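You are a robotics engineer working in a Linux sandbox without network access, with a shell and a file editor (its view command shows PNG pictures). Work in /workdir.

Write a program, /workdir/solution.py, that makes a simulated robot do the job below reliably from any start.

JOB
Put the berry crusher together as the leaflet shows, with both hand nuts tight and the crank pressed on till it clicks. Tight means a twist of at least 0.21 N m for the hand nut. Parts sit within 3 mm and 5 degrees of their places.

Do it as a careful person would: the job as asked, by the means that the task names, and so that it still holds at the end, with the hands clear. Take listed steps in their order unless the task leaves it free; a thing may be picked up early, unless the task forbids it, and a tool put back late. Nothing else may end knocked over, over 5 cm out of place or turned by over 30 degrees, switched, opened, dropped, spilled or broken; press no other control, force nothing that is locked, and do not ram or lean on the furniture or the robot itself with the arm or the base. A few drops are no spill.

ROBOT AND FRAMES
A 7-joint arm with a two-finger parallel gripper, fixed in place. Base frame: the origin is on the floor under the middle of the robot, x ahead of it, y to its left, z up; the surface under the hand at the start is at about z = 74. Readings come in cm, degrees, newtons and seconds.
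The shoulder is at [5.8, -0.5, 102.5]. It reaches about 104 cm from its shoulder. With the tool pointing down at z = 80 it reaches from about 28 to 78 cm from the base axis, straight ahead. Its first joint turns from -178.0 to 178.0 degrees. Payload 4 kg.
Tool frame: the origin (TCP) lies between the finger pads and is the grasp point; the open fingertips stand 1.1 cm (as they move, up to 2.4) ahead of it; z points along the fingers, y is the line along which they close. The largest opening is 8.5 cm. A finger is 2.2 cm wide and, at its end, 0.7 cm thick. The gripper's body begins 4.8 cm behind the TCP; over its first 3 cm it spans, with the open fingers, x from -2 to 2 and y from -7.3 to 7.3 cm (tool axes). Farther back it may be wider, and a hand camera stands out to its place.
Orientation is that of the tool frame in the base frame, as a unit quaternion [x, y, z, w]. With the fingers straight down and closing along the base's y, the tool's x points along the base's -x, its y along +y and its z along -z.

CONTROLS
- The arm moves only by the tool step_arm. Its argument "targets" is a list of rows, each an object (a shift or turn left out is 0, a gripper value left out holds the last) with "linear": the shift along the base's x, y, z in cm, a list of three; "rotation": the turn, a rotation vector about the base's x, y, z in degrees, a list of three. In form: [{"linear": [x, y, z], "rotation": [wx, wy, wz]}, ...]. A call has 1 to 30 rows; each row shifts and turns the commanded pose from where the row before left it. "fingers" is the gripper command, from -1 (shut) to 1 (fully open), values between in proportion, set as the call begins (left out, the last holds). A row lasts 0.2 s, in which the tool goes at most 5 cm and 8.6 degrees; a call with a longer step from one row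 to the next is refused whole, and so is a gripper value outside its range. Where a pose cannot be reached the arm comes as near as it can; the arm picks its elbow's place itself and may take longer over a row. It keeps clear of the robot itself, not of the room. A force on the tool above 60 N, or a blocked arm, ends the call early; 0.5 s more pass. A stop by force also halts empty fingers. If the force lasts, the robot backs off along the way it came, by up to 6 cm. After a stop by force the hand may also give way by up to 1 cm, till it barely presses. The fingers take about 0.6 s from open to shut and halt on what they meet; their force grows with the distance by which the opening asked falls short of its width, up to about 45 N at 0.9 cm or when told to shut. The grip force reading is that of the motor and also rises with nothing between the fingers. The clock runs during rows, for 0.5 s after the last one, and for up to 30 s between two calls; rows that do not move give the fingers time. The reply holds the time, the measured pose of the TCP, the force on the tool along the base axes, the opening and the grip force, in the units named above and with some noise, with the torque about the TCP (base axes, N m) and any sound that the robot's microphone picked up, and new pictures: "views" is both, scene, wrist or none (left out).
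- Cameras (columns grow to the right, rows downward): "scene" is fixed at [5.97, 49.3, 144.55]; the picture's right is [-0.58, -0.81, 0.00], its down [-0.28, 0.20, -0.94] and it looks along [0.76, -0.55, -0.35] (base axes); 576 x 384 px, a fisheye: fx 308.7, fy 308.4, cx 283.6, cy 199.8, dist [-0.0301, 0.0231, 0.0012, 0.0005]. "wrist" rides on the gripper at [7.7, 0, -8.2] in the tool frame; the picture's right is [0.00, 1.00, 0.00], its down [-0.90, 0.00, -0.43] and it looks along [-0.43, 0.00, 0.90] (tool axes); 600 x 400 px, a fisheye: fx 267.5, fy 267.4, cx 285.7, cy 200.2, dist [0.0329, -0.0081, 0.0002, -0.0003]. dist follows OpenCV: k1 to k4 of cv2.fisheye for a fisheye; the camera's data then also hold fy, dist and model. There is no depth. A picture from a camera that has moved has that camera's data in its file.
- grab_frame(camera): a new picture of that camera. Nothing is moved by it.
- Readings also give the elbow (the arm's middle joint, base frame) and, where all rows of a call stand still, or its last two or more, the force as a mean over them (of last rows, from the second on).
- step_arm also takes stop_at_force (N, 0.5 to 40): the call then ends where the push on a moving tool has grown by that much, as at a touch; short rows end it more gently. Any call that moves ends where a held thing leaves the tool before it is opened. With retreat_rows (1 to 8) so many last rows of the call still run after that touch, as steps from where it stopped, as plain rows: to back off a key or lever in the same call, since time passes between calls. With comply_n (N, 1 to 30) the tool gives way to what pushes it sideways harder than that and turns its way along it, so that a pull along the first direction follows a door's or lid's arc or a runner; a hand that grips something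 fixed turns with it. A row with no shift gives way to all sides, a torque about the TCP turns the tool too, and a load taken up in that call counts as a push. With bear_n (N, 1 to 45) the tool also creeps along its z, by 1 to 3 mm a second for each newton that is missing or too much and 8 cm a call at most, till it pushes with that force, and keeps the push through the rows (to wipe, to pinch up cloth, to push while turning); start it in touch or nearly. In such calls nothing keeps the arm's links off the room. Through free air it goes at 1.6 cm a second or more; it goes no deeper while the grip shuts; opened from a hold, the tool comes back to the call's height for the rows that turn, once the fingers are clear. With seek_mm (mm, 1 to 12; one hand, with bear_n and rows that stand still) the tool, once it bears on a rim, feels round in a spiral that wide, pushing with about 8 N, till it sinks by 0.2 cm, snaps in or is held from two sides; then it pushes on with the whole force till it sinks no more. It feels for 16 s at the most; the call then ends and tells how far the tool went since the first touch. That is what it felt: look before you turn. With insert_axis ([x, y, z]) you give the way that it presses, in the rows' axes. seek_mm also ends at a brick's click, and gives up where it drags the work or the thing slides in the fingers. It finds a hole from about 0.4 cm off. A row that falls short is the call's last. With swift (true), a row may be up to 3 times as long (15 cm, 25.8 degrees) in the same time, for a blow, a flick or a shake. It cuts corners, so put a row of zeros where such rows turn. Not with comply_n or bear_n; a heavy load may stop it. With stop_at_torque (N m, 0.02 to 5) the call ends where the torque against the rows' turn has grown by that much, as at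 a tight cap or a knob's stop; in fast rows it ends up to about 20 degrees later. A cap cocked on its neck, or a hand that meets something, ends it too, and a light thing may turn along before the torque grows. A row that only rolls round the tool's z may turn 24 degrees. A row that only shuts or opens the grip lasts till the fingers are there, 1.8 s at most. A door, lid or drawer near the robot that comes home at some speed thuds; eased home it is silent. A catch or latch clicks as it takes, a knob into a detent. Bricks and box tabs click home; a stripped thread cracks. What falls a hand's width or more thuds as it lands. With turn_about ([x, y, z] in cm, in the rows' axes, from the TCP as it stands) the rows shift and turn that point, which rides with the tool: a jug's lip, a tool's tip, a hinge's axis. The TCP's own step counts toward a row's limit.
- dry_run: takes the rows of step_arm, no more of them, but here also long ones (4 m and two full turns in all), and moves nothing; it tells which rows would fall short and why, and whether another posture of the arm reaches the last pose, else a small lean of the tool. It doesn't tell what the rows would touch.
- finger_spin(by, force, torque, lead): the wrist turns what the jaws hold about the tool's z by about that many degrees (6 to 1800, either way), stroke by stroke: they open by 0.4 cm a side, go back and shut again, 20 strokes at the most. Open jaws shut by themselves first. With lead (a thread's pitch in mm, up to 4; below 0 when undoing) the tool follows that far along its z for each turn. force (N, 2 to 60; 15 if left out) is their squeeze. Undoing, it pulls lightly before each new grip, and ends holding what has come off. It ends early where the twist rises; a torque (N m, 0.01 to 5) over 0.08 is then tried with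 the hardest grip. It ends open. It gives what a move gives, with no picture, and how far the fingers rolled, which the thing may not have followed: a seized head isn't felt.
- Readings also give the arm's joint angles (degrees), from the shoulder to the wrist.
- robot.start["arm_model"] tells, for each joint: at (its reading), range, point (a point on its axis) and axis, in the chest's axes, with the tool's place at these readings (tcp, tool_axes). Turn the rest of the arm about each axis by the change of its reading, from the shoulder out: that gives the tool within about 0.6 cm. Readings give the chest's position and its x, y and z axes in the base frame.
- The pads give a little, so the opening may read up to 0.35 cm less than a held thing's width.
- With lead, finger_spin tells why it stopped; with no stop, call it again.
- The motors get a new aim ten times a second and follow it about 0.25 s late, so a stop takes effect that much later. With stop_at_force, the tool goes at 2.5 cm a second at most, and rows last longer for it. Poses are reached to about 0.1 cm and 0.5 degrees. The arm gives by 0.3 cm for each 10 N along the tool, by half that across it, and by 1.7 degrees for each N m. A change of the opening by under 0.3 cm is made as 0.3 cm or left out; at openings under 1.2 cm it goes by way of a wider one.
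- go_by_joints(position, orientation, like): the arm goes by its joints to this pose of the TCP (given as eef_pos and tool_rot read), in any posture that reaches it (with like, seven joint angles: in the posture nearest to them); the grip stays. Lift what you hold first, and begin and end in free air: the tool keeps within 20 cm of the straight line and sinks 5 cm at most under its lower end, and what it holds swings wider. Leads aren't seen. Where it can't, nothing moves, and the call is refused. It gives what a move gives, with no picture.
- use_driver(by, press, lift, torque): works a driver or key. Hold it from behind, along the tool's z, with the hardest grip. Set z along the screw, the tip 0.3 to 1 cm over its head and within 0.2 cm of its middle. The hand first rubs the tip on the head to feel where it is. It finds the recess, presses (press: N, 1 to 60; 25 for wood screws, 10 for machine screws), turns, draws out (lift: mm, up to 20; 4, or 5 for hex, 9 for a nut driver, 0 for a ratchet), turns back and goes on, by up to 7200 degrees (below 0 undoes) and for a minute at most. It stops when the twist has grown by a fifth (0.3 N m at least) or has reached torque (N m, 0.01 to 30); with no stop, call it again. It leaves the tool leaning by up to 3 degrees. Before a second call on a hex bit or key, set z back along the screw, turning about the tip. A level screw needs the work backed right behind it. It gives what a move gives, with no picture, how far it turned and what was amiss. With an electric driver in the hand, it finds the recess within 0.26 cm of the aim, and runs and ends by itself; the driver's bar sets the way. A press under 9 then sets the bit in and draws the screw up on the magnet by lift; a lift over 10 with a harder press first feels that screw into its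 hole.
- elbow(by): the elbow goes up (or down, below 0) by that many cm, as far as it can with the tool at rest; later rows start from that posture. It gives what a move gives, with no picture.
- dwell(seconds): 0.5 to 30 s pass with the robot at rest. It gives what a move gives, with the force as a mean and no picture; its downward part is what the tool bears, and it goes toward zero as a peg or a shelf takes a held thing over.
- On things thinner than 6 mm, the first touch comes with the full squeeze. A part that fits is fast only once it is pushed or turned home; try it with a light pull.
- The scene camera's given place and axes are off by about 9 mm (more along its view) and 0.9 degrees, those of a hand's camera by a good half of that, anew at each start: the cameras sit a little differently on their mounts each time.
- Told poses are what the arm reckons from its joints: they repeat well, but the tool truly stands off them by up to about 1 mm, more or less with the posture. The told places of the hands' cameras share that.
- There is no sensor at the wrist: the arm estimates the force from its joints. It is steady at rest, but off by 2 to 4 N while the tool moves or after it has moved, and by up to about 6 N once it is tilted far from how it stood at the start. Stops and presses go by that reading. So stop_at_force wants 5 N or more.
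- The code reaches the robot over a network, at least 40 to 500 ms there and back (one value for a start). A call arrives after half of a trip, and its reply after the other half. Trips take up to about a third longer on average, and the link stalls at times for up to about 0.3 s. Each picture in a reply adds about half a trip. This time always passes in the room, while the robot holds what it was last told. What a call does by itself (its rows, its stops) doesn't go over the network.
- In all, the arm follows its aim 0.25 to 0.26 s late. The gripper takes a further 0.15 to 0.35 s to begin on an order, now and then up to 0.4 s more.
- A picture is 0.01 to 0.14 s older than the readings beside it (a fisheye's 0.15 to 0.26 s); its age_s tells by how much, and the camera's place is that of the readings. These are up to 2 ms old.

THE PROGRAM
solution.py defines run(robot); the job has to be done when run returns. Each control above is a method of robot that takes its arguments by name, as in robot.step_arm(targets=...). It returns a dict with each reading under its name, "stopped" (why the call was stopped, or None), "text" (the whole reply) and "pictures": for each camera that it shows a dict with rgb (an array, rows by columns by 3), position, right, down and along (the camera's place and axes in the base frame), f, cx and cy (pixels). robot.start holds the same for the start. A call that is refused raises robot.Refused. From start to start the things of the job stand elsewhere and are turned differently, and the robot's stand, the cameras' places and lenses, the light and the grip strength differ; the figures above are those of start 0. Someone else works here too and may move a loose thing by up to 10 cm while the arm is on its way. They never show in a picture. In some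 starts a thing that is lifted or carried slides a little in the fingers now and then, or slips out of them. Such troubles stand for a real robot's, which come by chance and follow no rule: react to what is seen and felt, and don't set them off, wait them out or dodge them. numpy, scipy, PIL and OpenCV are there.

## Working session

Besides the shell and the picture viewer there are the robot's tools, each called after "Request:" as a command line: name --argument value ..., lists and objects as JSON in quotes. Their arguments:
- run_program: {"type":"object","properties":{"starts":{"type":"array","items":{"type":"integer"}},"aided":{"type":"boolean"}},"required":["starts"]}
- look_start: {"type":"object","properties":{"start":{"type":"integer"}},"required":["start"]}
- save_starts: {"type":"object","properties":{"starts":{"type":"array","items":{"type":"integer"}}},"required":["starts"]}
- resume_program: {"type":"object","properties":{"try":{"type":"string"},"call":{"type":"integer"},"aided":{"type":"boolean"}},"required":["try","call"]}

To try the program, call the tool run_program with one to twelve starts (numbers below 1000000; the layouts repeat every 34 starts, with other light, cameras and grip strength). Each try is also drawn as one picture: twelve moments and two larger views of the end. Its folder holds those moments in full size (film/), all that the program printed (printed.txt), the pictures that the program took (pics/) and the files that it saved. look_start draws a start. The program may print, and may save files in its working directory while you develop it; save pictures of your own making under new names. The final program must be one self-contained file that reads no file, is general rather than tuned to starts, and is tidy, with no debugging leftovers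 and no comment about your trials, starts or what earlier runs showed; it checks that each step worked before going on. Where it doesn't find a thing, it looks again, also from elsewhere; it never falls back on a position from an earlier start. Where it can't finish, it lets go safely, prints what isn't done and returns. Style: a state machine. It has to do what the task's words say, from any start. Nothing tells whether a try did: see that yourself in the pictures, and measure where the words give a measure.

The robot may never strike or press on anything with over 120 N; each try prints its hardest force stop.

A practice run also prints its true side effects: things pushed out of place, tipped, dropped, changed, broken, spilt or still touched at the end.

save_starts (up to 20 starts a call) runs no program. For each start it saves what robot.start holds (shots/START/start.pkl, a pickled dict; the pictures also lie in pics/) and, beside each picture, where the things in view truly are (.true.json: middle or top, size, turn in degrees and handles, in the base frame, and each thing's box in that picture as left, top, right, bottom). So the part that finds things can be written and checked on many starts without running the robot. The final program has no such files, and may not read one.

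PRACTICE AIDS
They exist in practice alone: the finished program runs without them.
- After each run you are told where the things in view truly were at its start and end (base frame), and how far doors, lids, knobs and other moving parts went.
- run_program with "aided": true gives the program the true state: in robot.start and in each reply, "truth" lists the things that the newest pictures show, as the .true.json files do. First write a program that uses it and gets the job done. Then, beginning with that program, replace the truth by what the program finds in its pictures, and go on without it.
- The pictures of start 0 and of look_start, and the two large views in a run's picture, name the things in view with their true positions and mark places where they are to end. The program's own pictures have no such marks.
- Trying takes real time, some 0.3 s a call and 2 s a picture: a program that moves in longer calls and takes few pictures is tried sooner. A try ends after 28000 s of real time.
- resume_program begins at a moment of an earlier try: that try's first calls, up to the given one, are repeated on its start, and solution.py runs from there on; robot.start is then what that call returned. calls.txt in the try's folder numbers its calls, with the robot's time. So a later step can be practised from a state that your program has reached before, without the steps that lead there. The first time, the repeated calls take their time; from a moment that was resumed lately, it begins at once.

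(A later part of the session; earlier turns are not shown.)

```bash
cd /workdir && cat src/f_plan.py src/d_arm.py
```

```text
# ------------------------------------------------------------ grasp planning

# across: the part's axis along which the pads close; point: the middle of the pinch; depth: of the fingertips beyond
# it; final: the part can be fitted with this grip; round_: the pinch may be rolled about the part's own axis.
Grip = collections.namedtuple('Grip', 'across point depth width opening final round_', defaults=(False, False))

GRIPS = {
    'bearing': (Grip(X, (0, 0, 2.3), 1.1, 2.0, 3.8, True), Grip(X, (0, 0, 1.1), 1.1, 2.0, 3.8),
                Grip(Y, (0, 0, 2.0), 1.0, 3.1, 4.8), Grip(Z, (0, 0, 1.71), 1.0, 3.4, 5.0)),
    'board': (Grip(X, (0, 0, 4.5), 1.0, 0.45, 2.2, True), Grip(Z, (0, 0, 2.775), 1.0, 5.55, 7.0),
              *(Grip(X, (0, y, z), 1.0, 0.45, 2.2) for y, z in ((0, 1.05), (3.8, 2.775), (-3.8, 2.775)))),
    'idle roller': (Grip(X, (0, 0, 0), 0.5, 4.38, 5.8, True, True),),
    'drive roller': (Grip(X, (0, 0, 0), 0.5, 4.38, 5.8, True, True),),
    'keeper': (Grip(X, (0, 0, 1.45), 0.42, 1.8, 3.4, True), Grip(Z, (0, 2.37, 0.95), 1.0, 1.9, 3.4)),
    'nut': (Grip(X, (0.09, 0, 2.0), 0.8, 2.57, 4.2, True), Grip(Y, (0.3, 0, 2.0), 0.8, 2.62, 4.2)),
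    'hopper': (Grip(Y, (0, 0, 5.9), 1.2, 7.6, FULL_OPENING, True),),
    'crank': (Grip(X, (0, -0.1, 0), 0.42, 2.6, 4.2, True, True),)}

# place: the part's pose in the frame's axes; way: the direction in which it goes in;
# entry: how far before its place it can first touch; short: how far before its place the fingers must let go.
Step = collections.namedtuple('Step', 'name place entry short way', defaults=(0.0, -Z))

STEPS = (
    *(Step('bearing', pose((sx * NOTCH_X, sy * WALL_Y, NOTCH_FLOOR), 90), 3.3) for sx, sy in CORNERS),
    *(Step('board', pose((sx * GROOVE_X, 0, GROOVE_FLOOR)), 5.55) for sx in SIGNS),
    Step('idle roller', pose((NOTCH_X, 0, SHAFT_Z)), 3.8, 2.1),
    Step('drive roller', pose((-NOTCH_X, 0, SHAFT_Z)), 3.8, 2.1),
    *(Step('keeper', pose((0, sy * WALL_Y, 10.3), 90), 2.2) for sy in SIGNS),
    *(Step('nut', pose((0, sy * WALL_Y, 12.2)), 1.2) for sy in SIGNS),
    Step('hopper', pose((0, 0, WALL_TOP)), 3.1),
    Step('crank', pose((-NOTCH_X, -9.75, SHAFT_Z)), 1.8, way=Y))

# tool: its pose in the part's axes; aligned: that pose once the pads have squared the part up.
Pinch = collections.namedtuple('Pinch', 'grip tool aligned cost final')

# pick: the tool's pose on the table; in_hand: the part's pose in the tool frame; goal: where the part is to go.
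Plan = collections.namedtuple('Plan', 'thing grip pick in_hand goal final')


def lean_of(tool):
    return 180 - tilt_of(tool)


@functools.lru_cache(maxsize=None)
def pinches(name):
    """All ways to pinch a part."""
    found, spins = [], range(0, 360, 72 if name == 'nut' else 360)
    for grip in GRIPS[name]:
        ahead = -X if grip.across[2] else -Z
        rolls = (0, 10, -10, 20, -20, 30, -30) if grip.round_ else (0, 7, -7, 14, -14) if grip.width < 5 else (0,)
        for side, pitch, roll in itertools.product(SIGNS, range(-180, 180, 6), rolls):
            square = np.array([np.cross(side * grip.across, ahead), side * grip.across, ahead]).T
            tool, aligned = (backed(pose(grip.point, R), R[:, 2], fingertip(grip.width) - grip.depth) for R in (
                square @ rot(X * r) @ rot(-Y * pitch) for r in (roll, roll * (name == 'crank'))))
            askew = 0 if grip.round_ else abs(roll)
            final = grip.final and (grip.round_ or name == 'board' or (not askew and -27 < pitch < 15))
            found += [Pinch(grip, pose(turn=spin) @ tool, pose(turn=spin) @ aligned, 3 * askew + 0.5 * max(0, pitch) * final,
                            final) for spin in spins]
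    return found


def table_gap(tool, width):
    """The height of the hand's lowest point, for a pose given over the table's top."""
    return (hand_points(round(width, 1)) @ tool[2, :3]).min() + tool[2, 3]


class Planner:
    """Chooses grasps that the arm reaches and that keep the hand clear of everything else."""
    RELEASE, TABLE_GAP, MOST_LEAN = 0.8, 0.12, 56

    def __init__(self, kinematics, scene):
        self.kinematics, self.scene = kinematics, scene

    @property
    def table(self):
        return pose(self.scene.frame.pose[2, 3] * Z)

    def clearance(self, tool, width, *but):
        """The gap between the hand and the nearest thing."""
        points, gap = apply(tool, hand_points(round(width, 1))), np.inf
        for model, T in self.scene.others(*but):
            local = apply(inv(T), points)
            local = local[np.linalg.norm(local - model.centre, axis=1) < model.radius + 2.5]
            if len(local):
                gap = min(gap, model.depth(local).min())
        return gap

    def reaches(self, *poses):
        return all(self.kinematics.stretch(T) <= Kinematics.STRETCH for T in poses) \
            and self.kinematics.joints(poses[0]) is not None

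    def can_pick(self, thing, grip, tool, least=0.1):
        """Gives the gap that is left round the hand, or 0 where it is under the least or the arm doesn't reach."""
        near, gap = backed(tool, tool[:3, 2], 6), np.inf
        if max(map(self.kinematics.stretch, (tool, backed(tool, -Z, 4), near))) > Kinematics.STRETCH:
            return 0.0
        for T in (tool, backed(tool, tool[:3, 2], 2.5), near, backed(near, -Z, 3.5), backed(near, -Z, 7)):
            gap = min(gap, self.clearance(T, grip.opening, thing))
            if gap < least:
                return 0.0
        return gap if self.reaches(tool) else 0.0

    def can_visit(self, tool, width):
        return self.reaches(tool) and all(self.clearance(backed(tool, -Z, up), width) > 2 for up in (0, 3, 6, 9))

    def can_fit(self, thing, step, grip, in_hand, goal):
        way = self.scene.frame.pose[:3, :3] @ step.way
        tool = backed(goal @ inv(in_hand), way, step.short)
        if lean_of(tool) > (1 if thing.name == 'nut' else 33):
            return False
        hover = backed(tool, way, step.entry - step.short + 0.6)
        return self.reaches(tool, hover) and all(
            self.clearance(T, min(FULL_OPENING, grip.width + self.RELEASE), thing) > -0.02 for T in (tool, hover))

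    def goals(self, thing, step):
        """The part's place, in each of the ways round that fit."""
        turns = range(0, 360, 18) if thing.name == 'nut' else range(0, 360, thing.period)
        return [self.scene.frame.pose @ step.place @ pose(turn=turn) for turn in turns]

    def twist(self, tool):
        """How far the last joint stands from its middle."""
        return abs(self.kinematics.polar(tool)[3])

    def awkwardness(self, step, tool):
        if step.name == 'crank':
            wanted = self.scene.frame.pose @ pointing_down((0, 0, 0), -90, 12)
            return 1.5 * apart(wanted, pose(turn=tool[:3, :3]))[1]
        return lean_of(tool) + 0.1 * self.twist(tool)

    def off_table(self, pinch, *rests):
        """The pinch, shifted to keep the hand off the table with the part at rest in these poses; or None."""
        for rest, at_pick in zip(rests, (True, False)):
            tool = rest @ (pinch.tool if at_pick else pinch.aligned)
            if lean_of(tool) > self.MOST_LEAN:
                return None
            lift = max(0.0, self.TABLE_GAP - min(table_gap(tool, w) for w in (pinch.grip.width, pinch.grip.opening)))
            if lift > (1.2 if not pinch.final or lean_of(tool) > 33 else 0.2):
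                return None
            shift = pose(lift * rest[2, :3])
            pinch = pinch._replace(tool=shift @ pinch.tool, aligned=shift @ pinch.aligned, cost=pinch.cost + 10 * lift)
        return pinch

    def turning_pinches(self, thing, rest, most_turns):
        """Pinches that take a part from its pose of rest to a stance: (cost, pinch, stance), the best first."""
        found = []
        for pinch in pinches(thing.name):
            if rest[2, :3] @ pinch.tool[:3, 2] > -0.5:
                continue
            for stance in thing.stances:
                level = abs(stance.pose[2, :3] @ pinch.aligned[:3, 1]) < 0.1
                both = level and stance.turns <= most_turns and self.off_table(pinch, rest, stance.pose)
                if both:
                    leans = lean_of(rest @ both.tool), lean_of(stance.pose @ both.aligned)
                    found.append((60 + 150 * stance.turns + both.cost + max(leans), both, stance))
        return sorted(found, key=lambda f: f[0])

    def plan(self, thing, step=None, clear_of=None):
        """The best grasp with which the part can be fitted, or else set down where it is better to take."""
        rest, goals = inv(self.table) @ thing.pose, self.goals(thing, step) if step else ()
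        options = self.turning_pinches(thing, rest, thing.turns)
        for pinch in pinches(thing.name):
            pinch = goals and pinch.final and rest[2, :3] @ pinch.tool[:3, 2] < -0.5 and self.off_table(pinch, rest)
            for goal in goals if pinch and goals[0][2, :3] @ pinch.aligned[:3, 2] < -0.83 else ():
                cost = pinch.cost + lean_of(rest @ pinch.tool) + self.awkwardness(step, goal @ pinch.aligned)
                options.append((cost, pinch, goal))
        gaps, searches, best = {}, collections.Counter(), (np.inf, None)
        for cost, pinch, goal in sorted(options, key=lambda o: o[0]):
            if cost >= best[0]:
                break
            tool, in_hand, final = thing.pose @ pinch.tool, inv(pinch.aligned), not isinstance(goal, Stance)
            if id(pinch) not in gaps:
                gaps[id(pinch)] = self.can_pick(thing, pinch.grip, tool)
            cost += 40 * max(0.0, 0.7 - gaps[id(pinch)]) + 0.03 * self.twist(tool)
            if not gaps[id(pinch)] or cost >= best[0] or searches[id(goal)] >= 4:
                continue
            if not final:
                searches[id(goal)] += 1
                goal = self.spot_for(thing, pinch.grip, in_hand, goal, clear_of)
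            if goal is not None and (not final or self.can_fit(thing, step, pinch.grip, in_hand, goal)):
                best = (cost, Plan(thing, pinch.grip, tool, in_hand, goal, final))
        return best

    def clearing(self, part):
        """A grasp that takes the nearest loose part away from one that can't be got at; or None."""
        def gap(other):
            return other.model.depth(apply(inv(other.pose) @ part.pose, part.model.probe)).min()

        neighbours = [t for t in self.scene.loose() if t in self.scene.parts and t is not part and gap(t) < 3]
        return next(filter(None, (self.plan(t, clear_of=part)[1] for t in sorted(neighbours, key=gap))), None)

    def spot_for(self, thing, grip, in_hand, stance, clear_of=None):
        """A pose on bare table, in easy reach, at which a part can be set down in this stance and taken anew."""
        scene, room = self.scene, self.scene.room(thing, clear_of)
        onward = [pinch for _, pinch, _ in self.turning_pinches(thing, stance.pose, stance.turns - 1)[:6]]
        half = np.ptp(apply(stance.pose, thing.model.vertices)[:, :2], axis=0) / 2
        radius = np.linalg.norm((scene.cells - self.kinematics.shoulder)[..., :2], axis=2)
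        cost = np.linalg.norm(scene.cells - thing.middle, axis=2) - 6 * np.minimum(room, half.max() + 4)
        cost[(room < half.min() + 1.5) | (radius < 36) | (radius > (76 if clear_of else 68))] = np.inf
        second_best = None
        while np.isfinite(cost.min()):
            spot = scene.cells[np.unravel_index(cost.argmin(), cost.shape)]
            goals = [pose(spot, self.kinematics.azimuth(spot) + yaw) @ stance.pose for yaw in range(0, 360, 20)]
            for goal in sorted(goals, key=lambda g: self.strain(g @ inv(in_hand))):
                if scene.on_map(room, apply(goal, thing.model.vertices)).min() >= 1.5 \
                        and self.can_pick(thing, grip, goal @ inv(in_hand), 0.5):
                    if not onward or any(self.can_pick(thing, p.grip, goal @ p.tool, 0.7) for p in onward):
                        return goal
                    if second_best is None and stance.turns != thing.turns:
                        second_best = goal
            cost[np.linalg.norm(scene.cells - spot, axis=2) < 4] = np.inf
        return second_best

    def strain(self, tool):
        """How far a pose is from the easy ones, with the fingers down or outward and the wrist untwisted."""
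        outward = rot(Z * self.kinematics.azimuth(tool[:3, 3])) @ X
        return self.twist(tool) - 300 * (tool[:3, 2] @ outward)

    def resting_place(self, thing, grip, in_hand):
        """Where a part can be set down as it lies in the hand, upright if that can be; or None."""
        for stance in thing.stances:
            tool = stance.pose @ inv(in_hand)
            if lean_of(tool) < self.MOST_LEAN and table_gap(tool, grip.width) > -0.1:
                goal = self.spot_for(thing, grip, in_hand, stance)
                if goal is not None:
                    return goal
        return None
# ----------------------------------------------------------------------- arm

DOWN = np.diag([1.0, -1.0, -1.0])


def pointing_down(position, heading, pitch=0.0):
    """A tool pose with the camera toward heading; pitch swings the fingers away from the camera's side."""
    return pose(position, rot(Z * heading) @ rot(Y * pitch) @ DOWN)


class Kinematics:
    """The arm's joints, to tell beforehand which poses it reaches with its elbow up."""
    STRETCH = 71.8

    def __init__(self, start):
        model = start['arm_model']
        chest = pose(start['chest position'], np.array(start['chest axes'], float).T)
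        self.zero, self.limits = np.array(model['at']), np.array(model['range'])
        self.points, self.axes = apply(chest, model['point']), unit(np.array(model['axis']) @ chest[:3, :3].T)
        self.tool = chest @ pose(model['tcp'], Rotation.from_matrix(np.array(model['tool_axes']).T).as_matrix())
        self.shoulder = np.array([*self.points[0, :2], self.points[1, 2]])
        self.hand_length = (self.tool[:3, 3] - self.points[5]) @ self.tool[:3, 2]

    def forward(self, joints):
        turns = rot(self.axes * (joints - self.zero)[:, None])
        T, points, axes = np.eye(4), [], []
        for point, axis, turn in zip(self.points, self.axes, turns):
            points.append(apply(T, point))
            axes.append(T[:3, :3] @ axis)
            T = T @ pose(point - turn @ point, turn)
        T = T @ self.tool
        axes = np.array(axes)
        return T, np.hstack([np.radians(np.cross(axes, T[:3, 3] - np.array(points))), axes]).T

    def azimuth(self, position):
        return bearing_of(position - self.shoulder)

    def radius(self, position):
        return np.linalg.norm((position - self.shoulder)[:2])

    def stretch(self, T):
        return np.linalg.norm(T[:3, 3] - self.hand_length * T[:3, 2] - self.shoulder)

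    def joints(self, T):
        """The joint angles for a pose, or None where one would come near its end."""
        if self.stretch(T) > self.STRETCH + 0.5:
            return None
        azimuth = self.azimuth(T[:3, 3])
        q = np.array([azimuth, 45, 0, 75, 0, 60, self.polar(T)[3]], float)
        free = [0, 1, 3, 4, 5, 6]
        for _ in range(25):
            now, slopes = self.forward(q)
            error = between(now, T)
            if np.abs(error).max() < 0.05:
                room = np.minimum(q - self.limits[:, 0], self.limits[:, 1] - q)
                return q if (room > [10, 10, 10, 6, 100, 5, 14]).all() and q[5] > 12 else None
            step = np.linalg.lstsq(slopes[:, free], error, rcond=None)[0]
            q[free] += step * min(1.0, 25 / np.abs(step).max())
        return None

    def leaned_to_reach(self, T):
        """The pose, with the fingers swung outward as far as it takes to reach it."""
        axis = rot(Z * self.azimuth(T[:3, 3])) @ -Y
        for lean in np.arange(0, 45, 0.5):
            leaned = pose(T[:3, 3], rot(axis * lean) @ T[:3, :3])
            if self.stretch(leaned) <= self.STRETCH:
                break
        return leaned

    def polar(self, T):
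        """A pose as radius, azimuth, height, roll against the outward direction, and swing from straight down."""
        p, azimuth = T[:3, 3], self.azimuth(T[:3, 3])
        swing = np.cross(-Z, T[:3, 2])
        swing = unit(swing) * math.degrees(math.acos(min(1.0, -T[2, 2])))
        heading = yaw_of(rot(-swing) @ T[:3, :3])
        return np.r_[self.radius(p), azimuth, p[2], wrap(heading - azimuth), (rot(-Z * azimuth) @ swing)[:2]]

    def _pose(self, polar):
        radius, azimuth, z, roll, *swing = polar
        outward = rot(Z * azimuth)
        position = np.r_[(self.shoulder + radius * outward[:, 0])[:2], z]
        return pose(position, outward @ rot([*swing, 0]) @ rot(Z * roll) @ DOWN)

    def route(self, start, goal, height, inner=60.0):
        """Poses that go up to a height, round the shoulder at no more than the inner radius, and down."""
        a, b = self.polar(start), self.polar(goal)
        top_a, top_b = a.copy(), b.copy()
        top_a[2], top_b[2] = max(a[2], height), max(b[2], height)
        in_a, in_b = top_a.copy(), top_b.copy()
        if abs(a[1] - b[1]) > 12 or abs(a[3] - b[3]) > 45:
            in_a[0], in_b[0] = min(a[0], inner), min(b[0], inner)
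        corners, poses = [a, top_a, in_a, in_b, top_b, b], []
        for p, q in zip(corners, corners[1:]):
            change = np.abs(q - p)
            count = math.ceil(max(math.hypot(change[0], change[2], math.radians(change[1]) * max(p[0], q[0])) / 3.5,
                                  (change[1] + change[3]) / 7.5, change[4:].max() / 4) - 1e-3)
            poses += [self.leaned_to_reach(self._pose(p + (q - p) * (k + 1) / count)) for k in range(count)]
        return poses[:-1] + [goal]


class Blocked(Exception):
    """A move through free air met something or fell short."""


class Dropped(Exception):
    """The part has left the fingers."""


class Arm:
    """Moves and readings. The tool's pose is kept in line with the camera's told place."""

    def __init__(self, robot):
        self.robot, self.kinematics = robot, Kinematics(robot.start)
        self.correction, self.heard, self.view, self.held_width = np.zeros(6), '', None, None
        self._note(robot.start, with_picture=False)
        self.rig = Rig(robot.start['pictures']['wrist'], self.tool)
        self.commanded = self.reading

    def _note(self, reply, with_picture=True):
        self.reply, self.width = reply, reply['width']
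        self.reading = pose(reply['eef_pos'], Rotation.from_quat(reply['tool_rot']).as_matrix())
        self.force = np.array(reply.get('mean force', reply['wrist_force']), float)
        self.heard += str(reply.get('heard', ''))
        if with_picture and 'wrist' in reply['pictures']:
            self.view = View(self.rig, reply['pictures']['wrist'], self.width)
            self.correction = between(self.reading, self.view.tool)
        return reply

    @property
    def tool(self):
        return nudged(self.reading, self.correction)

    @property
    def aim(self):
        return nudged(self.commanded, self.correction)

    def call(self, control, **arguments):
        """A control that moves the arm in its own way."""
        reply = self._note(getattr(self.robot, control)(**arguments))
        self.commanded = self.reading
        return reply

    def follow(self, poses, pace=4.5, opening=None, look=False, **options):
        """Go through the poses, by at most pace cm a row. Gives the reason if the robot stopped."""
        rows, last = [], self.aim
        for T in poses:
            change = between(last, T)
            count = max(1, math.ceil(max(np.linalg.norm(change[:3]) / pace, np.linalg.norm(change[3:]) / 8.4) - 1e-6))
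            rows += [{'linear': (change[:3] / count).tolist(), 'rotation': (change[3:] / count).tolist()}] * count
            last = T
        rows += [{}] * (2 * look if rows else 1)
        if opening is not None:
            options['fingers'] = float(np.clip(2 * opening / FULL_OPENING - 1, -1, 1))
        goal = nudged(last, -self.correction)
        for k in range(0, len(rows), 30):
            views = 'wrist' if look and k + 30 >= len(rows) else 'none'
            reply = self._note(self.robot.step_arm(targets=rows[k:k + 30], views=views, **options))
            why = reply['stopped'] or ('out of reach' if 'out of reach' in reply['text'] else None)
            if why:
                goal = self.reading
                break
        self.commanded = goal
        if self.held_width and self.width < 0.5 * self.held_width:
            self.held_width = None
            raise Dropped
        return why

    def move(self, *poses, **options):
        """A move through free air. Gives the picture, if one is asked for."""
        why = self.follow(poses, **options)
        miss = between(self.commanded, self.reading)
        self.commanded = nudged(self.commanded, miss * (0.3 if np.linalg.norm(miss[:3]) < 0.25 else 1))
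        distance, angle = apart(self.tool, poses[-1])
        if why:
            self.look()
        if distance > 1.0 or angle > 4:
            raise Blocked(why or 'the arm fell short')
        return self.view

    def feel_in(self, way):
        """Bear on a rim and feel round for the hole."""
        self.call('step_arm', targets=[{}] * 3, bear_n=12, seek_mm=5, insert_axis=way.tolist())

    def look(self, opening=None):
        self.follow([], opening=opening, look=True)
        return self.view

    def open(self, opening):
        self.held_width = None
        self.follow([], opening=opening)

    def raise_elbow(self):
        if abs(self.reply['joint angles'][2]) > 25:
            self.call('elbow', by=15)
```

```bash
cd /workdir && cat src/c_vision.py src/b_models.py
```

```text
# -------------------------------------------------------------------- vision

def soft(value, low, high):
    """0 at low, 1 at high, linear in between."""
    return np.clip((value - low) / (high - low), 0, 1)


def smeared(image, size):
    return cv2.blur(cv2.blur(image, (size, size)), (size, size))


def sample(image, uv):
    count = uv[..., 0].size
    flat = np.resize(uv.astype(np.float32), (count // 1000 + 1, min(count, 1000), 2))
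    got = cv2.remap(image, flat, None, cv2.INTER_LINEAR, borderMode=cv2.BORDER_REPLICATE)
    return got.reshape(-1, *image.shape[2:])[:count].reshape(uv.shape[:-1] + image.shape[2:])


def told_camera(picture):
    axes = np.array([picture['right'], picture['down'], picture['along']], float).T
    return pose(picture['position'], Rotation.from_matrix(axes).as_matrix())


class Rig:
    """What is known of the hand's camera and of the table under it."""

    def __init__(self, picture, tool):
        self.told = inv(tool) @ told_camera(picture)
        self.camera = self.told.copy()
        self.table_z = 74.0
        self.table_colour = None


class View:
    """One picture of the hand's camera."""
    BINS = 8

    def __init__(self, rig, picture, width):
        self.rig, self.width = rig, round(min(max(width, 0.0), FULL_OPENING), 1)
        self.tool = told_camera(picture) @ inv(rig.told)
        self.focal = np.array([picture['f'], picture.get('fy', picture['f'])])
        self.middle = np.array([picture['cx'], picture['cy']])
        self.distortion = [float(k) for k in picture.get('dist', np.zeros(4))]
        self.rgb = np.asarray(picture['rgb'])
        self.size = np.array(self.rgb.shape[1::-1])

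    @property
    def camera(self):
        return self.tool @ self.rig.camera

    def _stretch(self, angle):
        k, a2 = self.distortion, angle * angle
        return 1 + a2 * (k[0] + a2 * (k[1] + a2 * (k[2] + a2 * k[3])))

    def pixels(self, x, y, z):
        """Column and row of points given in the camera's axes."""
        radius = np.sqrt(x * x + y * y) + 1e-9
        angle = np.minimum(np.arctan2(radius, z), 1.7)
        scale = angle * self._stretch(angle) / radius
        return [c + f * w * scale for c, f, w in zip(self.middle.tolist(), self.focal.tolist(), (x, y))]

    def project(self, points):
        return np.stack(self.pixels(*np.moveaxis(apply(inv(self.camera), points), -1, 0)), axis=-1)

    def on_level(self, uv, z):
        """Where the rays through these pixels meet a level plane."""
        p = (np.asarray(uv, float) - self.middle) / self.focal
        bent = np.linalg.norm(p, axis=-1, keepdims=True) + 1e-9
        angle = bent
        for _ in range(5):
            angle = bent / self._stretch(angle)
        ray = np.concatenate([p * np.sin(angle) / bent, np.cos(angle)], axis=-1) @ self.camera[:3, :3].T
        eye = self.camera[:3, 3]
        return eye + ray * (z - eye[2]) / np.minimum(ray[..., 2:], -1e-3)

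    def shows(self, points, others=(), hand_margin=0.06):
        """Which points are in the picture and hidden neither by the hand nor by the other things."""
        uv = self.project(points)
        seen = ((uv > 5) & (uv < self.size - 6)).all(axis=1)
        seen &= np.linalg.norm((uv - self.middle) / self.focal, axis=1) < 1.07
        blockers = [(model, T, -0.03) for model, T in others]
        if hand_margin is not None:
            blockers += [(pads_model(self.width), self.tool, hand_margin),
                         (linkage_model(self.width), self.tool, hand_margin + 0.1)]
        for model, T, grow in blockers:
            if seen.any():
                back = inv(T)
                seen[seen] = ~model.hides(apply(back, points[seen]), apply(back, self.camera[:3, 3]), grow)
        return seen

    def table(self):
        """The colour of the bare table in this picture."""
        pixels = self.rgb[:self.size[1] * 2 // 3:4, ::4].reshape(-1, 3).astype(np.float32) + 1
        tint = np.log(pixels[:, [0, 2]] / pixels[:, 1:2])
        bright = pixels[:, 1] > 0.6 * np.percentile(pixels[:, 1], 90)
        if self.rig.table_colour is None:
            like = bright & (tint[:, 0] - tint[:, 1] > 0.15) & (np.abs(tint[:, 0] - 0.08) < 0.2)
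        else:
            known = np.log(self.rig.table_colour[[0, 2]] / self.rig.table_colour[1])
            like = bright & (np.linalg.norm(tint - known, axis=1) < 0.08)
        if like.sum() < 300:
            return np.median(pixels[bright], axis=0) if self.rig.table_colour is None else self.rig.table_colour
        return np.median(pixels[like], axis=0)

    def image(self):
        """Brightness and two stressed colour differences, on a scale where the table is 1."""
        rgb = cv2.GaussianBlur(self.rgb.astype(np.float32), (0, 0), 0.6) / self.table.astype(np.float32)
        mix = np.array([[0.3, 0.5, 0.2], [1.0, -1.0, 0.0], [0.6, 0.6, -1.2]], np.float32)
        return cv2.transform(rgb, mix)

    def colours(self):
        """For each colour of the kit, how much each pixel looks like it."""
        rgb = cv2.GaussianBlur(self.rgb.astype(np.float32), (0, 0), 0.9) / self.table.astype(np.float32) + 0.03
        red, blue = np.log(rgb[..., 0] / rgb[..., 1]), np.log(rgb[..., 2] / rgb[..., 1])
        light = rgb[..., 1]
        bare = ((np.abs(red) < 0.06) & (np.abs(blue + 0.03) < 0.07) & (light > 0.5)).astype(np.float32)
        red, blue = (tint - smeared(tint * bare, 61) / (smeared(bare, 61) + 0.05) for tint in (red, blue))
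        plain = soft(np.abs(red + 0.02), 0.2, 0.12)
        grey = soft(blue, 0.025, 0.075) * plain
        return {'green': soft(red, -0.13, -0.28),
                'red': soft(red, 0.25, 0.45) * soft(blue, -0.4, -0.25),
                'brass': soft(blue, -0.35, -0.6) * soft(red, 0.6, 0.45),
                'wood': soft(red - blue, 0.08, 0.2) * soft(blue, -0.6, -0.42) * soft(red, 0.4, 0.3),
                'black': plain * np.maximum(soft(light, 0.6, 0.42) * soft(blue, -0.08, 0.02),
                                            soft(light, 0.95, 0.65) * soft(blue, 0.05, 0.1)),
                'steel': grey * soft(light, 0.3, 0.5),
                'white': grey * soft(light, 0.45, 0.65),
                'table': soft(np.hypot(red, blue), 0.075, 0.035) * soft(light, 0.4, 0.55)}

    def edge_maps(self):
        """For each direction, how clearly an edge with that normal runs near each pixel."""
        image = cv2.GaussianBlur(self.image, (0, 0), 0.7)
        gx, gy = cv2.Sobel(image, cv2.CV_32F, 1, 0) / 8, cv2.Sobel(image, cv2.CV_32F, 0, 1) / 8
        c, s = np.sum(gx * gx - gy * gy, axis=2), 2 * np.sum(gx * gy, axis=2)
        strength = np.sqrt(np.hypot(c, s))
        clear = soft(strength, 0.01, 0.045)
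        maps = []
        for k in range(self.BINS):
            double = 2 * math.pi * k / self.BINS
            agree = (c * math.cos(double) + s * math.sin(double)) / (strength ** 2 + 1e-9)
            maps.append(cv2.GaussianBlur(clear * soft(agree, 0.3, 0.85), (0, 0), 1.0))
        return np.array(maps)


class Outline:
    """The edges and faces of a model that one view should show."""

    def __init__(self, view, model, T, others=(), hand_margin=0.06):
        self.view, self.model, self.T, self.context = view, model, T, (others, hand_margin)
        self.eye = apply(inv(T), view.camera[:3, 3])
        index, outer = model.edges_seen_from(self.eye)
        seen = view.shows(apply(T, model.points[index]), others, hand_margin)
        self.share = seen.mean() if len(seen) else 0.0
        index, self.outer = index[seen], outer[seen]
        self.local = model.points[index]
        self.points = apply(T, self.local)
        self.uv = view.project(self.points)
        along = unit(view.project(apply(T, self.local + 0.01 * model.tangents[index])) - self.uv)
        self.normals = along[:, ::-1] * [1, -1]
        self.weights = np.where(self.outer, 1.0, 0.3)

    def faces(self):
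        index = self.model.faces_seen_from(self.eye)
        index = index[::len(index) // 100 + 1]
        index = index[self.view.shows(apply(self.T, self.model.face_points[index]), *self.context)]
        return self.model.face_points[index], self.model.face_colours[index]

    def _pixels(self, local, shifts):
        back = inv(self.view.camera)
        points, shifts = apply(back @ self.T, local).astype(np.float32), (shifts @ back[:3, :3].T).astype(np.float32)
        u, v = self.view.pixels(*(points.T[:, None] + shifts.T[:, :, None]))
        return (np.clip(w + 0.5, 0, size - 1).astype(np.int32) for w, size in zip((u, v), self.view.size.tolist()))

    def edge_scores(self, shifts):
        """How well the edges match at each of these small shifts, from 0 to 1."""
        some = slice(None, None, len(self.local) // 160 + 1)
        u, v = self._pixels(self.local[some], shifts)
        direction = np.arctan2(self.normals[some, 1], self.normals[some, 0]) / math.pi
        found = self.view.edge_maps[np.rint(direction * View.BINS).astype(int) % View.BINS, v, u]
        return found @ self.weights[some] / self.weights[some].sum()

    def colour_scores(self, shifts):
        local, colours = self.faces
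        if not len(local):
            return np.zeros(len(shifts))
        u, v = self._pixels(local, shifts)
        return sum(self.view.colours[c][v[:, colours == c], u[:, colours == c]].sum(axis=1)
                   for c in set(colours)) / len(local)

    def offsets(self, reach):
        """Pixels from each sample to the nearest clear edge along its normal, and that edge's weight."""
        steps = np.arange(-reach - 1, reach + 1.01, 0.5)
        line = self.uv[:, None] + steps[:, None] * self.normals[:, None]
        side = self.normals[:, None, ::-1] * [1, -1]
        profile = sum(sample(self.view.image, line + k * side) for k in (-1, 0, 1)) / 3
        slope = np.linalg.norm(profile[:, 2:] - profile[:, :-2], axis=2)
        peaks = (slope[:, 1:-1] >= slope[:, :-2]) & (slope[:, 1:-1] > slope[:, 2:])
        appeal = peaks * np.sqrt(slope[:, 1:-1]) * np.exp(-(steps[2:-2] / reach) ** 2)
        row, best = np.arange(len(slope)), appeal.argmax(axis=1) + 1
        before, top, after = slope[row, best - 1], slope[row, best], slope[row, best + 1]
        offset = steps[1:-1][best] + np.clip(0.25 * (before - after) / np.minimum(before - 2 * top + after, -1e-6),
                                             -0.25, 0.25)
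        return offset, soft(top, 0.012, 0.05) * peaks.any(axis=1) * self.weights

    def slopes(self, origin, axes):
        """Pixels along the normals for each cm and degree that the thing moves about origin, in those axes."""
        push = np.stack([np.sum((self.view.project(self.points + 0.01 * a) - self.uv) * self.normals, axis=1)
                         for a in np.eye(3)], axis=1) / 0.01
        return np.hstack([push @ axes, np.radians(np.cross(self.points - origin, push)) @ axes])


def robust_step(slopes, offsets, weights, prior, drift, reach):
    """A least-squares step that discounts stray edges; prior holds each unknown's spread about -drift."""
    stiffness, step = 1 / np.square(prior), np.zeros(len(prior))
    for scale in np.geomspace(reach, max(0.45, reach / 4), 6):
        w = weights / (1 + ((offsets - slopes @ step) / scale) ** 2) ** 2
        step = np.linalg.solve(slopes.T @ (slopes * w[:, None]) + np.diag(stiffness),
                               slopes.T @ (w * offsets) - stiffness * drift)
    return step


ON_TABLE, FREE = (1.0, 1.0, 0.001, 0.001, 0.001, 20.0), (1.0, 1.0, 1.0, 20.0, 20.0, 20.0)


def refine(views, model, T, spread, others=(), reaches=(4, 3, 2, 2), axes=np.eye(3), hand_margin=0.06):
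    """Fit a model's pose to the edges in the views; spread is how far it may shift and turn in those axes."""
    drift = np.zeros(6)
    for reach in reaches:
        outlines = [o for o in (Outline(v, model, T, others, hand_margin) for v in views) if len(o.uv) > 5]
        if not outlines:
            break
        offsets, weights = np.concatenate([o.offsets(reach) for o in outlines], axis=1)
        slopes = np.vstack([o.slopes(T[:3, 3], axes) for o in outlines])
        step = robust_step(slopes, offsets, weights, np.array(spread, float), drift, reach)
        drift += step
        T = nudged(T, np.r_[axes @ step[:3], axes @ step[3:]])
    return T


def agreement(views, model, T, others=(), hand_margin=0.06):
    """The shares of a model's outline and of its colours that the views bear out, and how much of it they show."""
    outlines = [o for o in (Outline(v, model, T, others, hand_margin) for v in views) if o.outer.sum() > 8]
    if not outlines:
        return 0.0, 0.0, 0.0
    hits = []
    for o in outlines:
        offset, weight = o.offsets(2.5)
        hits.append(((np.abs(offset) < 1.0) * np.minimum(1, 2 * weight))[o.outer])
    counts = [len(h) for h in hits]
    colour = np.average([o.colour_scores(np.zeros((1, 3)))[0] for o in outlines], weights=counts)
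    return np.concatenate(hits).mean(), colour, max(o.share for o in outlines)


def quality(views, model, T, others=(), enough_seen=0.6):
    """How well the views bear out a model at a pose, from 0 to 1."""
    edges, colour, share = agreement(views, model, T, others)
    return (0.65 * edges + 0.35 * colour) * min(1.0, share / enough_seen)


def search(views, model, starts, shifts, others=(), hand_margin=0.06):
    """Try each start pose at each shift. Gives (score, pose) for each start's best shift, the best first."""
    results = []
    for T in starts:
        total, weight = np.zeros(len(shifts)), 0.15
        for o in (Outline(v, model, T, others, hand_margin) for v in views):
            if len(o.uv) > 10:
                total += o.share * (o.edge_scores(shifts) + 0.7 * o.colour_scores(shifts))
                weight += o.share
        results.append((total.max() / weight, pose(T[:3, 3] + shifts[total.argmax()], T[:3, :3])))
    return sorted(results, key=lambda r: -r[0])


def level_grid(reach, step):
    ticks = np.arange(-reach, reach + step / 2, step)
    return np.array([(x, y, 0) for x in ticks for y in ticks])


def find_pads(views):
    """Shift the camera on its mount until the finger pads are where the pictures show them."""
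    rig, ticks = views[0].rig, np.arange(-2.1, 2.11, 0.15)
    shifts = np.array(list(itertools.product(ticks, repeat=3)))
    total = 0
    for view in views:
        o = Outline(view, pads_model(view.width), view.tool, [(linkage_model(view.width), view.tool)], None)
        turned = shifts @ view.tool[:3, :3].T
        total = total + o.edge_scores(turned) + 0.5 * o.colour_scores(turned)
    rig.camera[:3, 3] -= shifts[np.argmax(total)]


def calibrate(views, frame_model_, frame, reaches=(7, 5, 4, 3, 2, 2, 2)):
    """Fit the camera's mount and the frame's pose together, to the edges of the frame and the pads."""
    rig = views[0].rig
    prior = np.r_[np.full(3, 1.0), np.full(3, 2.0), 2, 2, 1, 0.02, 0.02, 10, np.full(3 * len(views), 0.012)]
    drift = np.zeros(len(prior))
    for reach in reaches:
        blocks, measured = [], []
        for i, view in enumerate(views):
            tool = view.tool
            for o in (Outline(view, frame_model_, nudged(frame, np.r_[drift[12 + 3 * i:15 + 3 * i], 0, 0, 0])),
                      Outline(view, pads_model(view.width), tool, [(linkage_model(view.width), tool)], None)):
                if len(o.uv) < 10:
                    continue
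                block = np.zeros((len(o.uv), len(prior)))
                block[:, :6] = -o.slopes(view.camera[:3, 3], tool[:3, :3])
                offsets, weights = o.offsets(reach)
                if o.model is frame_model_:
                    block[:, 6:12] = o.slopes(frame[:3, 3], np.eye(3))
                    block[:, 12 + 3 * i:15 + 3 * i] = block[:, 6:9]
                else:
                    weights = weights * o.outer
                blocks.append(block)
                measured.append((offsets, weights))
        step = robust_step(np.vstack(blocks), *np.concatenate(measured, axis=1), prior, drift, reach)
        drift += step
        rig.camera, frame = nudged(rig.camera, step[:6]), nudged(frame, step[6:12])
    return frame


def colour_patches(view, colour, z, least_area):
    """Patches of a colour, as seen on a level plane: (middle, area in cm2), the largest first."""
    mask = (view.colours[colour] > 0.5).astype(np.uint8)
    count, labels, stats, middles = cv2.connectedComponentsWithStats(mask)
    found = []
    for k in np.flatnonzero(stats[1:, cv2.CC_STAT_AREA] >= 10) + 1:
        middle, right, below = view.on_level(middles[k] + [[0, 0], [1, 0], [0, 1]], z)
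        area = stats[k, cv2.CC_STAT_AREA] * np.linalg.norm(np.cross(right - middle, below - middle))
        if area >= least_area and np.linalg.norm(middle - view.camera[:3, 3]) < 110:
            found.append((middle, area))
    return sorted(found, key=lambda f: -f[1])


# ---------------------------------------------------------- the kit's shapes
# The frame's axes: x from the chute's low end to the back, y to the left, z up from the table.
# A loose part's origin is the middle of its foot; a roller's and the crank's lie on their axis.

WALL_Y, WALL_TOP = 5.3, 11.2
NOTCH_X, NOTCH_FLOOR = 2.35, 7.82
GROOVE_X, GROOVE_FLOOR = 5.5, 5.65
SHAFT_Z, STUD_TOP = 9.65, 13.4
SIGNS = (1, -1)
CORNERS = tuple(itertools.product(SIGNS, SIGNS))


def frame_model():
    solids = [('green', box(-8.47, 8.47, -8.55, 8.55, 0, 0.82)),
              ('steel', prism([(-10, 2.05), (6.02, 5.0), (6.02, 4.8), (-10, 1.85)], 1, -4.6, 4.6))]
    for sy in SIGNS:
        solids += [('green', mirrored(b, 1, sy)) for b in (
            box(-7.98, 7.98, 4.6, 6, 0.82, 5.72), box(-5.23, 5.23, 4.6, 6, 5.72, NOTCH_FLOOR),
            box(-1.05, 1.05, 4.6, 6, NOTCH_FLOOR, WALL_TOP))]
        solids.append(('steel', lathe([(0.4, WALL_TOP), (0.4, 13.25), (0.3, STUD_TOP)], 2, (0, sy * WALL_Y), 12)))
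    for sx, sy in CORNERS:
        solids += [('green', mirrored(b, sx, sy)) for b in (
            box(3.65, 5.23, 4.6, 6, NOTCH_FLOOR, WALL_TOP), box(5.23, 5.77, 5.23, 6, 5.72, WALL_TOP),
            box(5.77, 7.98, 4.6, 6, 5.72, WALL_TOP))]
        solids.append(('steel', lathe([(0.4, WALL_TOP), (0.4, 12.27), (0.2, 12.7)], 2, (sx * 6.9, sy * WALL_Y), 12)))
        solids.append(('steel', lathe([(0.58, 0.82), (0.58, 1.3)], 2, (sx * 6.8, sy * 7.39), 6)))
    return Model(solids, step=0.4)


def bearing_model():
    solids = [('brass', prism([(-1.16, 0), (1.16, 0), (1.26, 0.16), (1.26, 1.15), (-1.26, 1.15), (-1.26, 0.16)],
                              0, -0.71, 0.71))]
    cheek = prism([(0.66, 1.15), (1.26, 1.15), (1.26, 3.42), (0.84, 3.42), (0.66, 2.93)], 0, -0.75, 0.75)
    flange = prism([(0.88, 0), (1, 0), (1, 3.42), (0.75, 3.42), (0.75, 0.45)], 1, 0.84, 1.58)
    solids += [('brass', mirrored(cheek, 1, sy)) for sy in SIGNS]
    return Model(solids + [('brass', mirrored(flange, sx, sy)) for sx, sy in CORNERS], step=0.17)


def board_model():
    return Model([('white', box(-0.225, 0.225, -5.17, 5.17, 0, 5.55))], step=0.3, least=16)


def roller_model(colour, long_end):
    shaft = [(0.5, -long_end), (0.6, 0.15 - long_end), (0.6, 8.0), (0.5, 8.15)]
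    return Model([(colour, lathe([(2.19, -4.16), (2.19, 4.16)], 1)), ('steel', lathe(shaft, 1))], step=0.35)


def keeper_model():
    feet = [('steel', mirrored(box(-0.48, 0.48, 1.8, 2.95, 0, 0.97), 1, sy)) for sy in SIGNS]
    return Model([('steel', box(-0.9, 0.9, -4.59, 4.59, 0.97, 1.9))] + feet, [((0, 0, 1.9), Z, 0.46)], step=0.25)


def nut_model():
    lobe = np.vstack([lathe([(0.42, 1.38), (0.42, 2.6)], 2, (0.955, 0), 16),
                      prism([(0, 0), (0.863, 0.627), (0.863, -0.627)], 2, 1.38, 2.6)])
    lobes = [('black', lobe @ rot(Z * 72 * k)) for k in range(5)]
    return Model([('brass', lathe([(0.85, 0), (0.85, 1.38)]))] + lobes, step=0.17)


def hopper_model():
    solids = []
    for s in SIGNS:
        solids += [('red', v) for v in (
            mirrored(prism([(-5.3, 0.7), (5.3, 0.7), (8.5, 7.2), (-8.5, 7.2)], 1, 3.5, 3.8), 1, s),
            mirrored(prism([(5, 0.7), (5.3, 0.7), (8.5, 7.2), (8.2, 7.2)], 1, -3.5, 3.5), s, 1),
            mirrored(box(5.05, 7.97, -6.38, 6.38, 0, 0.7), s, 1))]
    return Model(solids, [((sx * 6.9, sy * WALL_Y, 0.7), Z, 0.47) for sx, sy in CORNERS], step=0.45)


def crank_model():
    """The bore opens toward +y, the arm hangs down and the handle points toward -y."""
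    handle = [(0.7, -1.4), (1.0, -3.75), (0.97, -4.9), (0.58, -5.4)]
    return Model([('red', lathe([(1.3, -1.4), (1.3, 1.4)], 1)), ('red', box(-0.735, 0.735, -1.4, -0.65, -6.5, 0)),
                  ('wood', lathe(handle, 1, (0, -5.7)))], [((0, 1.4, 0), Y, 0.78)], step=0.22)


def cradle_model():
    solids = [('wood', box(-6.17, 6.17, -6.15, 6.15, 0, 0.6))]
    for sy in SIGNS:
        solids += [('wood', mirrored(b, 1, sy)) for b in (
            box(-6.17, 6.17, 4.8, 6, 0.6, 2.6), box(-3.07, 3.07, 4.8, 6, 2.6, 3.6),
            box(4.53, 6.17, 4.8, 6, 2.6, 3.6), box(-6.17, -4.53, 4.8, 6, 2.6, 3.6))]
    return Model(solids, step=0.5)


def rest_model():
    return Model([('wood', b) for b in (
        box(-3, 3, -3.4, 2.55, 0, 0.8), box(-2.38, 2.38, -0.47, 1.35, 0.8, 7),
        box(1.39, 2.38, -0.47, 1.35, 7, 7.8), box(-2.38, -1.39, -0.47, 1.35, 7, 7.8))], step=0.35)


def stand_model():
    return Model([('wood', box(-3.7, 3.7, -4.47, 4.47, 0, 2.4))], step=0.4)


def leaflet_model():
    sheet = prism([(0, 0), (14.5, 26.3), (14.8, 26.1), (0.3, 0)], 1, -21, 21)
    return Model([('white', sheet)], step=1.2)


def group_model(*members):
    """One model from several (model, pose) pairs."""
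    return Model([(colour, apply(T, v)) for model, T in members for colour, v in model.solids], step=0.4)


# --------------------------------------------------------------- the gripper

FULL_OPENING = 8.5


def fingertip(width):
    """How far the fingertips stand ahead of the tool's origin; they swing on an arc."""
    return math.sqrt(5.75 ** 2 - (width / 2 - 0.55) ** 2) - 3.27


def pad_solids(width):
    tip = fingertip(width)
    outline = [(s * x, tip - back) for s in SIGNS for x, back in ((1.1, 3.85), (1.1, 0.48), (0.6, 0))]
    return [('black', mirrored(prism(outline, 1, width / 2, width / 2 + 0.67), 1, s)) for s in SIGNS]


@functools.lru_cache(maxsize=None)
def pads_model(width):
    return Model(pad_solids(width), step=0.15)


@functools.lru_cache(maxsize=None)
def linkage_model(width):
    """The hand without its pads, and without the camera."""
    half, tip, shut = width / 2, fingertip(width), 1 - width / FULL_OPENING
    knuckle = (6.9 - 0.7 * shut, -8.7 + 2.4 * shut)
    back = prism([(half + 0.67, tip - 0.5), (half + 1.35, tip - 1.1), (half + 1.9, tip - 4), (half + 0.67, tip - 4)],
                 0, -0.8, 0.8)
    links = prism([(half + 0.1, tip - 3.9), (half + 1.6, tip - 3.6), (half + 3.2, tip - 4.9), knuckle, (4.3, -10),
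                   (0.7, -8)], 0, -2, 2)
    solids = [('black', mirrored(v, 1, s)) for v in (back, links) for s in SIGNS]
    return Model(solids + [('black', box(-2, 2, -3, 3, -10, -6.2))], step=0.8)


@functools.lru_cache(maxsize=None)
def hand_points(width):
    """Points on the skin of the whole hand, in the tool frame."""
    housing = Model([('black', v) for v in (
        lathe([(4.2, -9), (4.6, -14), (4.6, -30)], 2, sides=12), box(-6.2, -3, -2.5, 2.5, -13.5, -7.8),
        box(3, 9.2, -4.6, 4.6, -18, -12), prism([(6.4, -8.6), (9.6, -7.2), (11, -10), (8, -12), (3, -12)], 1, -3, 3))],
        step=1.3)
    pads = Model(pad_solids(width), step=0.45)
    return np.vstack([p for m in (housing, linkage_model(width), pads) for p in (m.points, m.face_points, m.vertices)])
```

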